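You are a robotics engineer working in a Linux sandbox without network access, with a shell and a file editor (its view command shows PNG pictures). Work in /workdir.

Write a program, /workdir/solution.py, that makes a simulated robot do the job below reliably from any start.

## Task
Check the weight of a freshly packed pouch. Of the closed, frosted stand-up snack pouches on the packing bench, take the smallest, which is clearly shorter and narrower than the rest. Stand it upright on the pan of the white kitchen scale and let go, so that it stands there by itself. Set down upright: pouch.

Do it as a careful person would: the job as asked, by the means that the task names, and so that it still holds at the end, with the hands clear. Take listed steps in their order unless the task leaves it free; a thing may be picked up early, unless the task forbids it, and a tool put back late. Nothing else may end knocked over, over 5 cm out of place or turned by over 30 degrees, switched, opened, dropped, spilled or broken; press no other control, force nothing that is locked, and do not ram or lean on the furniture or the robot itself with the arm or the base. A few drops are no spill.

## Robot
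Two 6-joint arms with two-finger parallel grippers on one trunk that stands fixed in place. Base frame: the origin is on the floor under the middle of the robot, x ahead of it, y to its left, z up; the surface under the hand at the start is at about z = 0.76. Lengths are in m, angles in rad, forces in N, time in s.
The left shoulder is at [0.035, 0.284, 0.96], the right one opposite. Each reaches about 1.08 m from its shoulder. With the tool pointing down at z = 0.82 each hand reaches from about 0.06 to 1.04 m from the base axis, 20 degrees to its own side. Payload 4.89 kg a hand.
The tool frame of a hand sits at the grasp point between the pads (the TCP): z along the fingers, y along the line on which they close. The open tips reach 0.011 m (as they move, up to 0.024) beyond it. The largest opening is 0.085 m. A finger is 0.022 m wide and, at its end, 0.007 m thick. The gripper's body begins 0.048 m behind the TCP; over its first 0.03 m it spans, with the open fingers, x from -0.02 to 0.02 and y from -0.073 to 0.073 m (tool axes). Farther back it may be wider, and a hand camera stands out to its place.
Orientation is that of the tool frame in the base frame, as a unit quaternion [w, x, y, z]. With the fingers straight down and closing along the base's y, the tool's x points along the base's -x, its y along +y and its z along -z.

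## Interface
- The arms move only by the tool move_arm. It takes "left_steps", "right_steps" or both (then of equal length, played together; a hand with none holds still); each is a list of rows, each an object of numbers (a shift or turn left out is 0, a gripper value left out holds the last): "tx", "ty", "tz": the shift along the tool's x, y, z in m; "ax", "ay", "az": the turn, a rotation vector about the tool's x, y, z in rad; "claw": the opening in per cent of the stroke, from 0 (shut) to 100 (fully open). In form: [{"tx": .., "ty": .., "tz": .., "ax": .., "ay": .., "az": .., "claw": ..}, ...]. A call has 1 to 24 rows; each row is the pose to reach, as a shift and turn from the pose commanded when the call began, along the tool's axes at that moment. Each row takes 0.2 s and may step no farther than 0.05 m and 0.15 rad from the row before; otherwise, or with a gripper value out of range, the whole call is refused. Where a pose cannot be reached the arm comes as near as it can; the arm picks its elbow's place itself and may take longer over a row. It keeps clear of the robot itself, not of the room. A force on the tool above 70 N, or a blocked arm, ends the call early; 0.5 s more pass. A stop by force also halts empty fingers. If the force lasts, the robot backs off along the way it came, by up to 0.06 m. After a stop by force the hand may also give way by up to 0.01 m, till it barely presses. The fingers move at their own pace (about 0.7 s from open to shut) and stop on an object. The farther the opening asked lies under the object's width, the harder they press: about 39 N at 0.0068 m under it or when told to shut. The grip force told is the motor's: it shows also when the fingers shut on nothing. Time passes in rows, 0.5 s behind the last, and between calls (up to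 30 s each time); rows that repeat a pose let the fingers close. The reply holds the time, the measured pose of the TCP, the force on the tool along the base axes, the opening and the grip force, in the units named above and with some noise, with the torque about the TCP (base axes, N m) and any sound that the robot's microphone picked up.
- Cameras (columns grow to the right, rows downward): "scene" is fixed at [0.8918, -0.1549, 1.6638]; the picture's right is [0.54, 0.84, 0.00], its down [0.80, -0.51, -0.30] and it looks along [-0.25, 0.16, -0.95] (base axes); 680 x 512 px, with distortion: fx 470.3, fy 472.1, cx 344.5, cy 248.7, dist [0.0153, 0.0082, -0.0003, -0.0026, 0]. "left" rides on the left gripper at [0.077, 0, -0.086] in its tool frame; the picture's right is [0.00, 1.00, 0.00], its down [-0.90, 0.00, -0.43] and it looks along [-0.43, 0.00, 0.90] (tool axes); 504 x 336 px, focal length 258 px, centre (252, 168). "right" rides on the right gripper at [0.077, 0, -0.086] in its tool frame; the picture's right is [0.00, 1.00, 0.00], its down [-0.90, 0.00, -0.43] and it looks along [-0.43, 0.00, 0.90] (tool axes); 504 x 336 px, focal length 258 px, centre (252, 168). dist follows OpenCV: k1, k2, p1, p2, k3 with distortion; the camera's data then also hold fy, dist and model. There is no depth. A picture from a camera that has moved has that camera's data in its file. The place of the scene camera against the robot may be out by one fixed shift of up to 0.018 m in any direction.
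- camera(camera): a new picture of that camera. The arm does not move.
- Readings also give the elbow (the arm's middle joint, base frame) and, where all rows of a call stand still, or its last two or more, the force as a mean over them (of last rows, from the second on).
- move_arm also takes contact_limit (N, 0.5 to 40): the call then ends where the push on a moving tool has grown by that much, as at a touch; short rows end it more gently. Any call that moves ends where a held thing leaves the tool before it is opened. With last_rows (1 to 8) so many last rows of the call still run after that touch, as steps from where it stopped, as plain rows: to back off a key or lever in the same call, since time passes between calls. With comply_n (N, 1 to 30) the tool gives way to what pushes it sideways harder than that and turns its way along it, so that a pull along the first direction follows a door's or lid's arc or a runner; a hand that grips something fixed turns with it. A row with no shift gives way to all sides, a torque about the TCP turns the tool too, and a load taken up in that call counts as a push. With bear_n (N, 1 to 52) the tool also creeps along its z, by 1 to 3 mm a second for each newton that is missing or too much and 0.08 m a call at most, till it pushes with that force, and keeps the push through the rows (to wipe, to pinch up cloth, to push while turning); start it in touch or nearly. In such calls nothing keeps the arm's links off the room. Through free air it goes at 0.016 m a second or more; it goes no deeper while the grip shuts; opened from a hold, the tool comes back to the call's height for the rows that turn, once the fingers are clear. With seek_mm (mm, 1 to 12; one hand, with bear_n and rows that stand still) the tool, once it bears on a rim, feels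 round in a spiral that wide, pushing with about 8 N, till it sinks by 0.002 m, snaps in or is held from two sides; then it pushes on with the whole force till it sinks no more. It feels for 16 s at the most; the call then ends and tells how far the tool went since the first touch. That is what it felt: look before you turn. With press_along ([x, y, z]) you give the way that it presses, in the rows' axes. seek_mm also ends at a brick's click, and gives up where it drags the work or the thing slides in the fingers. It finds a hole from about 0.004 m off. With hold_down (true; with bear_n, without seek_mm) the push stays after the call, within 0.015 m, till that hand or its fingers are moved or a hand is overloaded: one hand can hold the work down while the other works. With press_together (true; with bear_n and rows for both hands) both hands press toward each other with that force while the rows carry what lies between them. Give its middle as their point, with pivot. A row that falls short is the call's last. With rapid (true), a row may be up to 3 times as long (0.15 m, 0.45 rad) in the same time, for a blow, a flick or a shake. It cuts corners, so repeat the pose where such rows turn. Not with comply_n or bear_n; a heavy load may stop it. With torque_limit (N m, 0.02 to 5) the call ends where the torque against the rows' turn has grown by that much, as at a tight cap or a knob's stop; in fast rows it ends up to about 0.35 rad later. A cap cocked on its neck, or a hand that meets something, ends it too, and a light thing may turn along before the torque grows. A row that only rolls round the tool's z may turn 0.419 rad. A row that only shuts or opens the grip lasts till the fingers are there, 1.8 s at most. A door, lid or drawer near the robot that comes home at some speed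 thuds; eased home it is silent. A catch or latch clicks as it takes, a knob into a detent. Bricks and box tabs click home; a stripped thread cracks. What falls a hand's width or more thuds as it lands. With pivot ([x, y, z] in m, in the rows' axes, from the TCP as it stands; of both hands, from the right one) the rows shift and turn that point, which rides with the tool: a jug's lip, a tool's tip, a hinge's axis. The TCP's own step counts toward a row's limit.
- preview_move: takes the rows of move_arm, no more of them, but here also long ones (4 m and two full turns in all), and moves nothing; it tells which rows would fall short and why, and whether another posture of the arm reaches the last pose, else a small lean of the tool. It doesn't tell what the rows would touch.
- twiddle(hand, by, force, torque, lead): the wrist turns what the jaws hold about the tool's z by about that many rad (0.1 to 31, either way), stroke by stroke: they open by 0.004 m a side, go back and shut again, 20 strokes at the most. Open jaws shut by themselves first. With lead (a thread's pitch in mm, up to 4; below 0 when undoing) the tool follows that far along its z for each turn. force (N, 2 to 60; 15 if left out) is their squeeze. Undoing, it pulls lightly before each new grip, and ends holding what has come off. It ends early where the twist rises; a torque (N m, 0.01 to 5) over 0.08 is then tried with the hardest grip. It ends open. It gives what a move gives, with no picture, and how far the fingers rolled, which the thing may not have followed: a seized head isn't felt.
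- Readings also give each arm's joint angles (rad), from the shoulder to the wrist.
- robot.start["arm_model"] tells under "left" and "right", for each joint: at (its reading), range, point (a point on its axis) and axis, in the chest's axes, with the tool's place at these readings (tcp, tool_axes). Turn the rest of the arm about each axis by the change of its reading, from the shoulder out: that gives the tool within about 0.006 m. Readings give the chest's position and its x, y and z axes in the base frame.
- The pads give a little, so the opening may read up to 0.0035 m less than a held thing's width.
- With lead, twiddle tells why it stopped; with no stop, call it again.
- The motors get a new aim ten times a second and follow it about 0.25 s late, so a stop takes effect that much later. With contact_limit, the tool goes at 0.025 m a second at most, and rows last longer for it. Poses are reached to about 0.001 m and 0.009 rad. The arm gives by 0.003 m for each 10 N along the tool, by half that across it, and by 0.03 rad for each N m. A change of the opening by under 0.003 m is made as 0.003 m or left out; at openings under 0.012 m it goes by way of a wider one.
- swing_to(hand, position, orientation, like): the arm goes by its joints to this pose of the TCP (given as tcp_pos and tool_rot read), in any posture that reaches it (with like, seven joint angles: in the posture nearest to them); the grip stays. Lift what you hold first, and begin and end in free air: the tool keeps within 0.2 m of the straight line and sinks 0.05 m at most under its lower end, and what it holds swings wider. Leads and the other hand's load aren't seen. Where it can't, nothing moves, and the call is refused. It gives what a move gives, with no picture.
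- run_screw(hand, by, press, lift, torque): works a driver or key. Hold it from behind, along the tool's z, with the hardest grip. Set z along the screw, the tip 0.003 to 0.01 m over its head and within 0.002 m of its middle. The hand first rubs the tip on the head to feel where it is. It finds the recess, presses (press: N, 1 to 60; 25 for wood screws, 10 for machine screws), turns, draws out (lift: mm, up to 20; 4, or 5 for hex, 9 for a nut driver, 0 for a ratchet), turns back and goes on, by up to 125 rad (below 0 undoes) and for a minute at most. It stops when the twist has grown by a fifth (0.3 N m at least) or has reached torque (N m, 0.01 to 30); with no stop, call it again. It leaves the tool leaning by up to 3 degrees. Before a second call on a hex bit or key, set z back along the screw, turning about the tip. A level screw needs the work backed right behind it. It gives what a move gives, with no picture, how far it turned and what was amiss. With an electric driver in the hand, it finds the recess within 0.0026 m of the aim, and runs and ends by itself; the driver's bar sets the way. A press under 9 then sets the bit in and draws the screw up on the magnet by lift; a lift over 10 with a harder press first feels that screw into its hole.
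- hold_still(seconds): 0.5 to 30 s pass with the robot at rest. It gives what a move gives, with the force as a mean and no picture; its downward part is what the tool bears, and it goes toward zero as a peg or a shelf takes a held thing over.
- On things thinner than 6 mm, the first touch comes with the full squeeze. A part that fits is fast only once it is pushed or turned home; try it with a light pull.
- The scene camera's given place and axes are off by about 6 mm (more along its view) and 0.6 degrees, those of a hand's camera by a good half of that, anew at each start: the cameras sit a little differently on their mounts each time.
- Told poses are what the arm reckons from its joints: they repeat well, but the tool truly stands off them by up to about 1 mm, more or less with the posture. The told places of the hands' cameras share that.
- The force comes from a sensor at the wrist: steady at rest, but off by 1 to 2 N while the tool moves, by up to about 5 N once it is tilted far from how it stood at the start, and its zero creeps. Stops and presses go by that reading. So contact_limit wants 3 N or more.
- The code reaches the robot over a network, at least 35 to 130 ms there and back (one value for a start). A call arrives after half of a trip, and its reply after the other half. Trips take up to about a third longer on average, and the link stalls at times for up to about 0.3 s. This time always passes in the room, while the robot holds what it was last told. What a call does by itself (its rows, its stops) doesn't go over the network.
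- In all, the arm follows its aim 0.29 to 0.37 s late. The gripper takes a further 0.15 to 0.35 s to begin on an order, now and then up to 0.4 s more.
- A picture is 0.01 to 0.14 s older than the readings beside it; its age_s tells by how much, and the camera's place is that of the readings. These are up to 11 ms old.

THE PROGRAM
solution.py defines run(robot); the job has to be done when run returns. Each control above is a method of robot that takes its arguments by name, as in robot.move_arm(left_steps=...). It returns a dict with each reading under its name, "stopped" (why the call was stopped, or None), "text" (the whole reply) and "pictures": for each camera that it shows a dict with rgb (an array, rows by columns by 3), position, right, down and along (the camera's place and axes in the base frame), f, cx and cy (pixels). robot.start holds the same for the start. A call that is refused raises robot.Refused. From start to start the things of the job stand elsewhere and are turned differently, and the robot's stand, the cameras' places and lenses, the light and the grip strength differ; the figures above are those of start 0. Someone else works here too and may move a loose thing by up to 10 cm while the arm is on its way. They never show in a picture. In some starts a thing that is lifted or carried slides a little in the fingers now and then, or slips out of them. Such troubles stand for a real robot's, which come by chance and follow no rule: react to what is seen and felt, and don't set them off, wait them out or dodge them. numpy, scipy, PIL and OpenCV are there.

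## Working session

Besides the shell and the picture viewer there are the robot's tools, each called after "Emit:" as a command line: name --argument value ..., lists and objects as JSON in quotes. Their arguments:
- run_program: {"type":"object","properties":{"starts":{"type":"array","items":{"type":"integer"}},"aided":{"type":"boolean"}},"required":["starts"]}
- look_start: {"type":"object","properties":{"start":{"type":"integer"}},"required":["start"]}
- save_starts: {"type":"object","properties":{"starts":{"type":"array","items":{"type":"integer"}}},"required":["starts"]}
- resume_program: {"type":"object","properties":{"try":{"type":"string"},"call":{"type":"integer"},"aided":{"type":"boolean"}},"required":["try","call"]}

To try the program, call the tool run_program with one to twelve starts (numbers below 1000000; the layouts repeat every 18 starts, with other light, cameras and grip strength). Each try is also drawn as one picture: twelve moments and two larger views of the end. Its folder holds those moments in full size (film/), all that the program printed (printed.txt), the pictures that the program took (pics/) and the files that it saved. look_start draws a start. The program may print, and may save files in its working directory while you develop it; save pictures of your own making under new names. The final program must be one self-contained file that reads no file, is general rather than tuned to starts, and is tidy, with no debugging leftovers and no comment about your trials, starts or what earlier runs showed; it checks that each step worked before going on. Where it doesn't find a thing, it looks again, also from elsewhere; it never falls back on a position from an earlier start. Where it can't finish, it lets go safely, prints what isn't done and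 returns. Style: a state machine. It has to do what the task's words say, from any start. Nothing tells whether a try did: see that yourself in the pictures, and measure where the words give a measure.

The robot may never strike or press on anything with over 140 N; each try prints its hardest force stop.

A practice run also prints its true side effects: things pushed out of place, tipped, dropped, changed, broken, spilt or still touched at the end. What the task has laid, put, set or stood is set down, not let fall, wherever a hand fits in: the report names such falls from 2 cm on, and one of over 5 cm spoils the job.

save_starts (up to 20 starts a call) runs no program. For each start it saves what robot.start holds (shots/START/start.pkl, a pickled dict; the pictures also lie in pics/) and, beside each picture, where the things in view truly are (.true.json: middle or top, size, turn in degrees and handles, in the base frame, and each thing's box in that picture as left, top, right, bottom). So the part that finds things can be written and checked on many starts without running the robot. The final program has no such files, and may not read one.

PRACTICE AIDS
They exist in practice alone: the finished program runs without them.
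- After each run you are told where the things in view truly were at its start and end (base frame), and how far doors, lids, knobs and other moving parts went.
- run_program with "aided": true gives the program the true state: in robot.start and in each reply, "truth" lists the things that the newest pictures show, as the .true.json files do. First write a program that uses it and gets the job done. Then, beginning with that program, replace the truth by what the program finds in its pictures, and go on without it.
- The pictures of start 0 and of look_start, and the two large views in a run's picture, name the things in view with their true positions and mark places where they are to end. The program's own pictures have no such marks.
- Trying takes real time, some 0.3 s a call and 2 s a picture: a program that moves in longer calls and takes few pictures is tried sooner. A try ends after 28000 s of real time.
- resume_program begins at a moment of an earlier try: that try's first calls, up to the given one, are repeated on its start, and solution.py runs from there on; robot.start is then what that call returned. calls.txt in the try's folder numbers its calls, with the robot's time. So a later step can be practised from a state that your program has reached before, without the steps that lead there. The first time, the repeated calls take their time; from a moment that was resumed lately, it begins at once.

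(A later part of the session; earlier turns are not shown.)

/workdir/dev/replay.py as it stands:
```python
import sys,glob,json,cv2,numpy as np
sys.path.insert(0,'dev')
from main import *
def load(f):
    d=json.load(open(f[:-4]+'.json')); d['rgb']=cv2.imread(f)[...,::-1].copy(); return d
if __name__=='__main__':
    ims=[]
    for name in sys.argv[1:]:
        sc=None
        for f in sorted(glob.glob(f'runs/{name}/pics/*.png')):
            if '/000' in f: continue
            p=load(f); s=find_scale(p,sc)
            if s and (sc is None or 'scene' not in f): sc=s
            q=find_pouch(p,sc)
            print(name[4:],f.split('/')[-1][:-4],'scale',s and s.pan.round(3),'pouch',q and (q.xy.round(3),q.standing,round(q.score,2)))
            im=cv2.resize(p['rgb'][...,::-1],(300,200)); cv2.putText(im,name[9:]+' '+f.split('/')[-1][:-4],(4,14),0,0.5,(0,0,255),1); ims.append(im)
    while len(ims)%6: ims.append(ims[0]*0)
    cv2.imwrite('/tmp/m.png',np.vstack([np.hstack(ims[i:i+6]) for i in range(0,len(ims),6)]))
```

```bash
cd /workdir && python3 - <<'E'
import cv2,glob,numpy as np
rows=[]
for n in ('030_start2018','030_start2022','031_start2026','031_start2028'):
    im=cv2.imread(f'runs/{n}/film.png')[:600]; im=cv2.resize(im,(960,450)); cv2.putText(im,n,(60,24),0,0.8,(0,0,255),2); rows.append(im)
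cv2.imwrite('/tmp/m.png',np.vstack([np.hstack(rows[:2]),np.hstack(rows[2:])]))
ims=[]
for d in sorted(glob.glob('runs/03[01]_*')):
    im=cv2.resize(cv2.imread(d+'/film.png')[600:,54:586],(300,226)); cv2.putText(im,d[-4:],(4,16),0,0.6,(0,0,255),2); ims.append(im)
cv2.imwrite('/tmp/m2.png',np.vstack([np.hstack(ims[i:i+6]) for i in range(0,18,6)]))
E
python3 dev/replay.py 030_start2022 >/tmp/o.txt; cp /tmp/m.png /tmp/m3.png; cut -c1-120 /tmp/o.txt | grep -c False
python3 - <<'E'
import cv2,numpy as np
rows=[]
for n in ('030_start2018','030_start2022','031_start2026','031_start2028'):
    im=cv2.imread(f'/workdir/runs/{n}/film.png')[:600]; im=cv2.resize(im,(960,450)); cv2.putText(im,n,(60,24),0,0.8,(0,0,255),2); rows.append(im)
cv2.imwrite('/tmp/m.png',np.vstack([np.hstack(rows[:2]),np.hstack(rows[2:])]))
E
for n in 030_start2018 030_start2022 031_start2026 031_start2028; do echo $n; cat runs/$n/calls.txt | awk '{printf "%s%s ", substr($4,1,1), ($4=="camera"?"":"")}'; echo; done; cmp solution.py runs/031_start2033/solution.py && echo same
```

```text
0
030_start2018
c m m c m c m c m c m m m m m c m c m c m c m c m c m c m m m m m m m m c m c 
030_start2022
c m m c m c m c m c m c m m m m m m m m c c m c m c m c m c m c m m m m m c m c m c m c m c m c m c m m m m m m m m c m c 
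031_start2026
c m m c m c m c m c m m m m m c m c m c m c m c m c m m m m m m m m c c m c m c m c m c m m m m m c m c m c m c m c m c m c m m m m m m m c m c 
031_start2028
c m m c m c m c m c m c m c m m m m m m c m c m c m c m c m c m c m c m m m m m m m m c m c 
same
```

View /tmp/m.png

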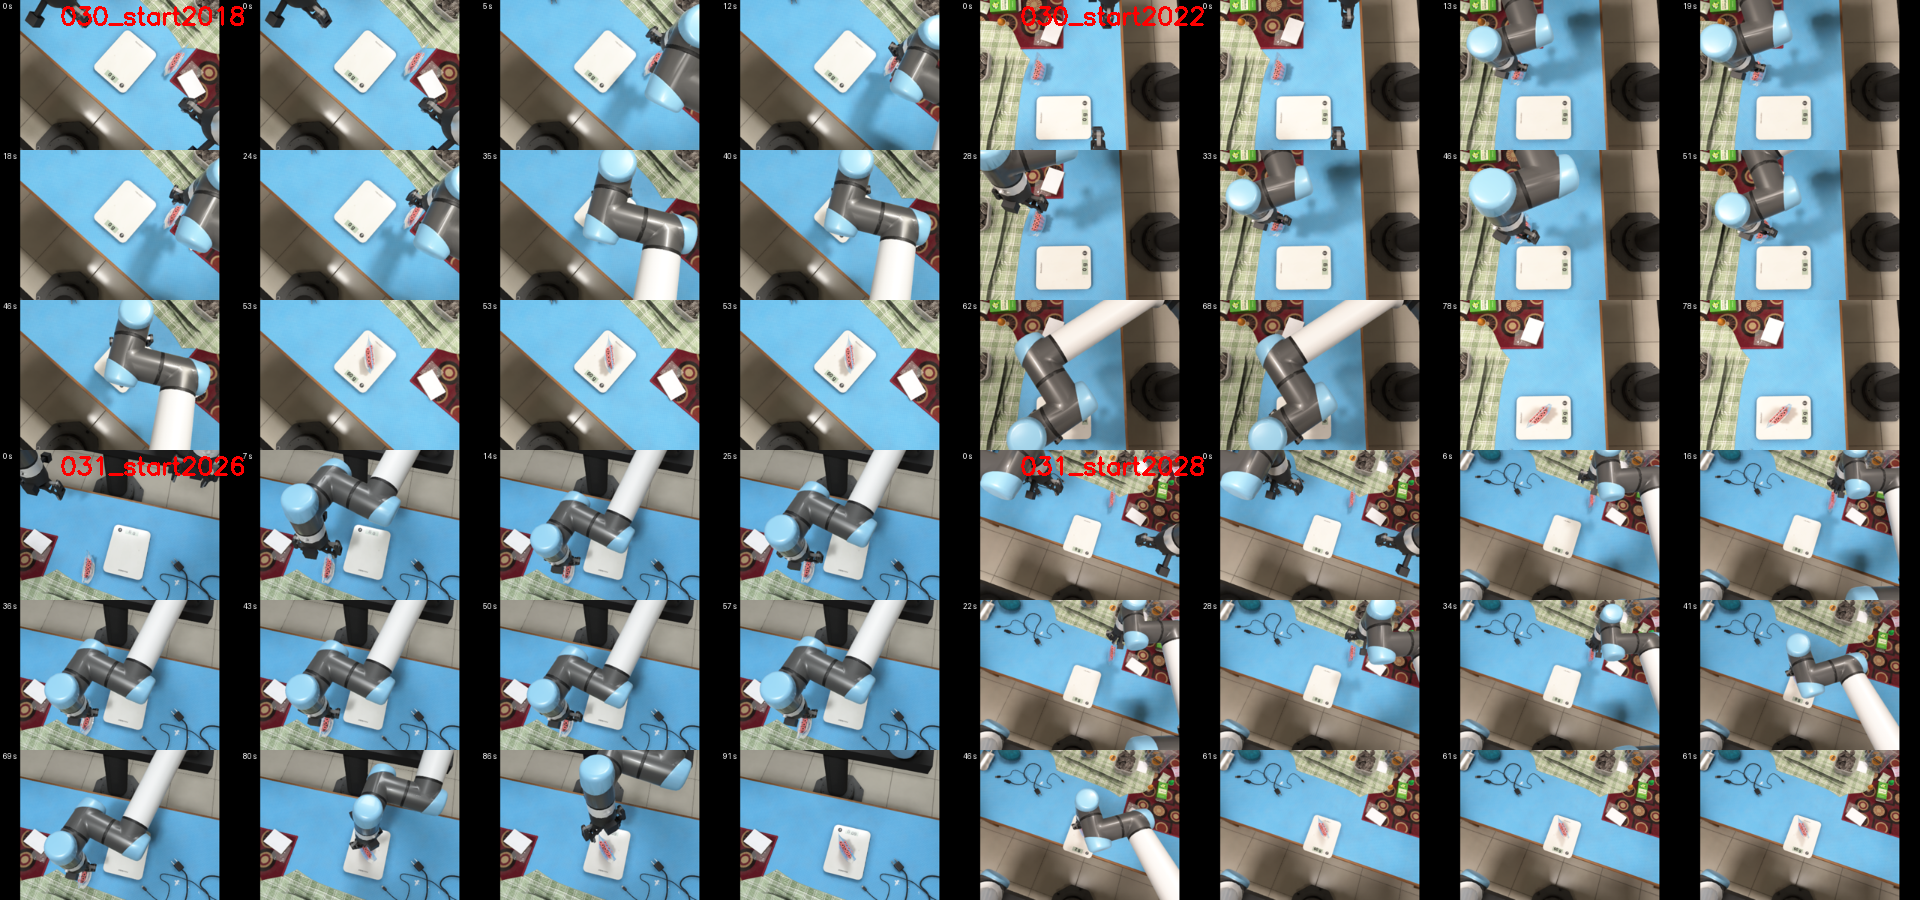

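View /tmp/m2.png

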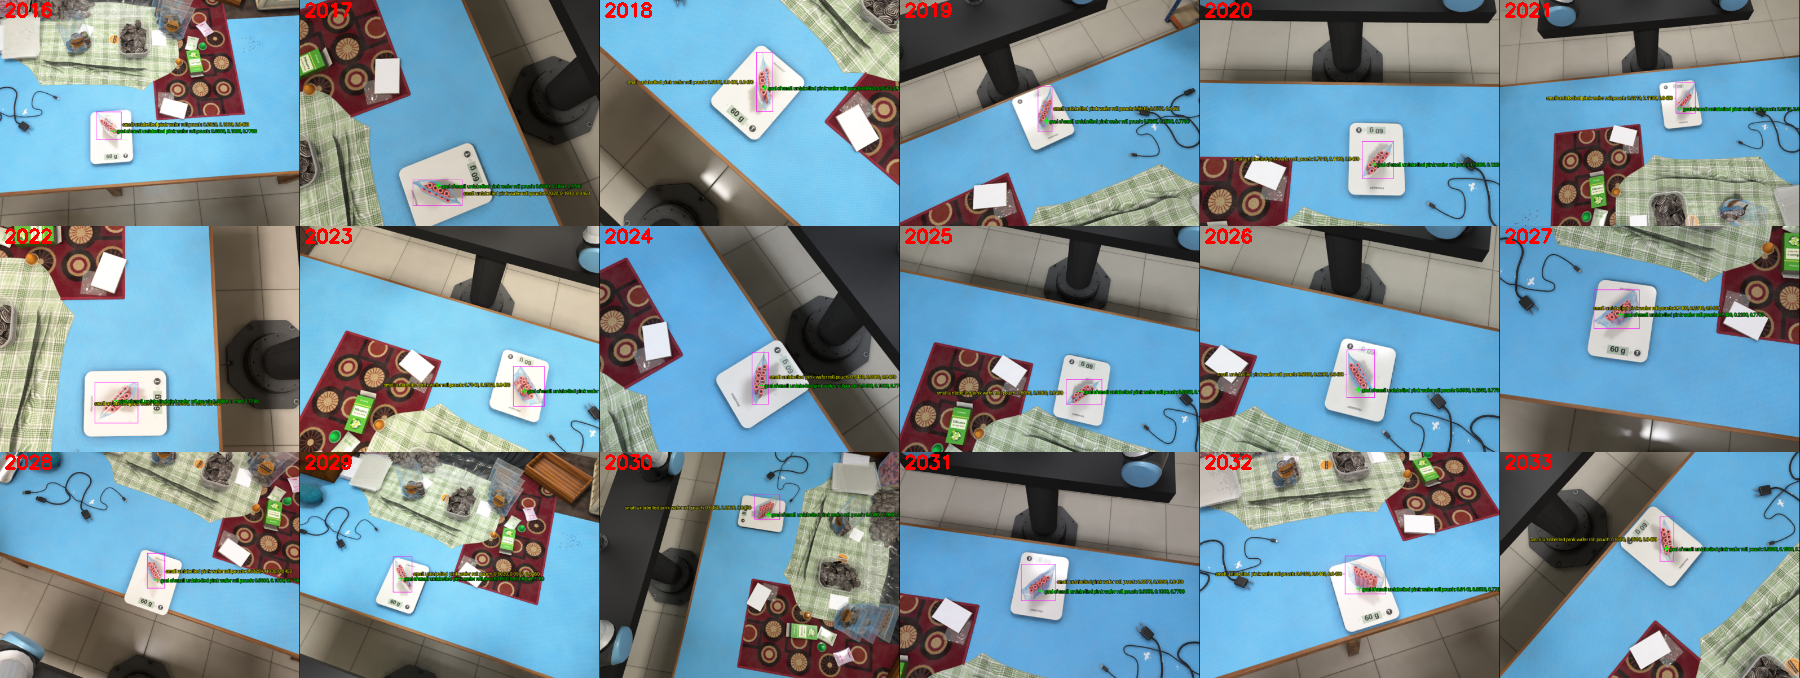

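View /tmp/m3.png

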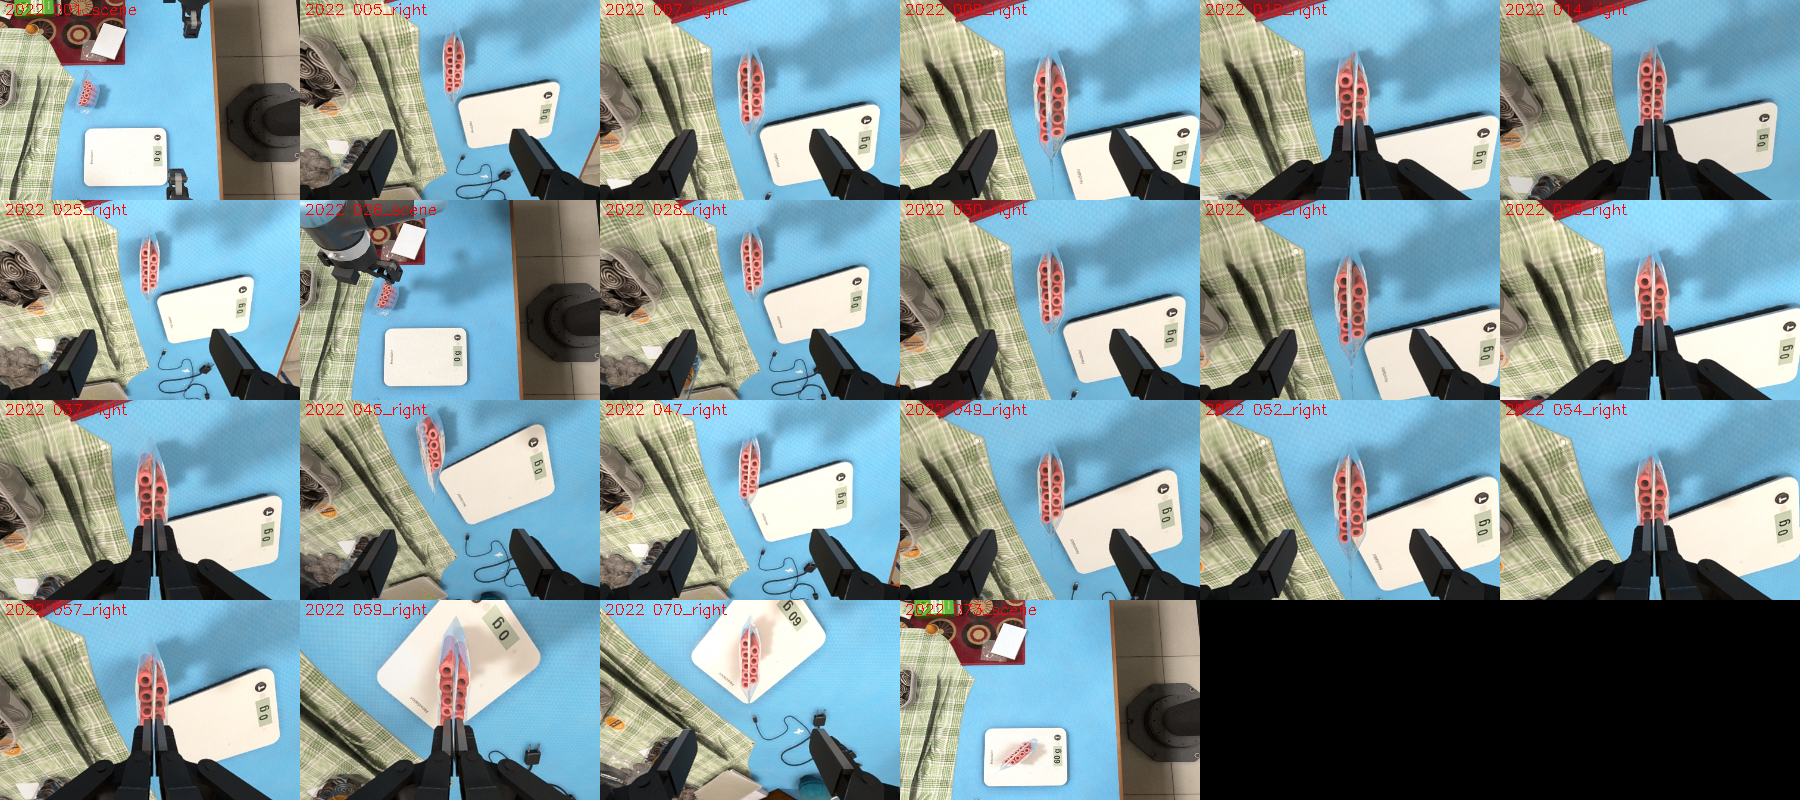

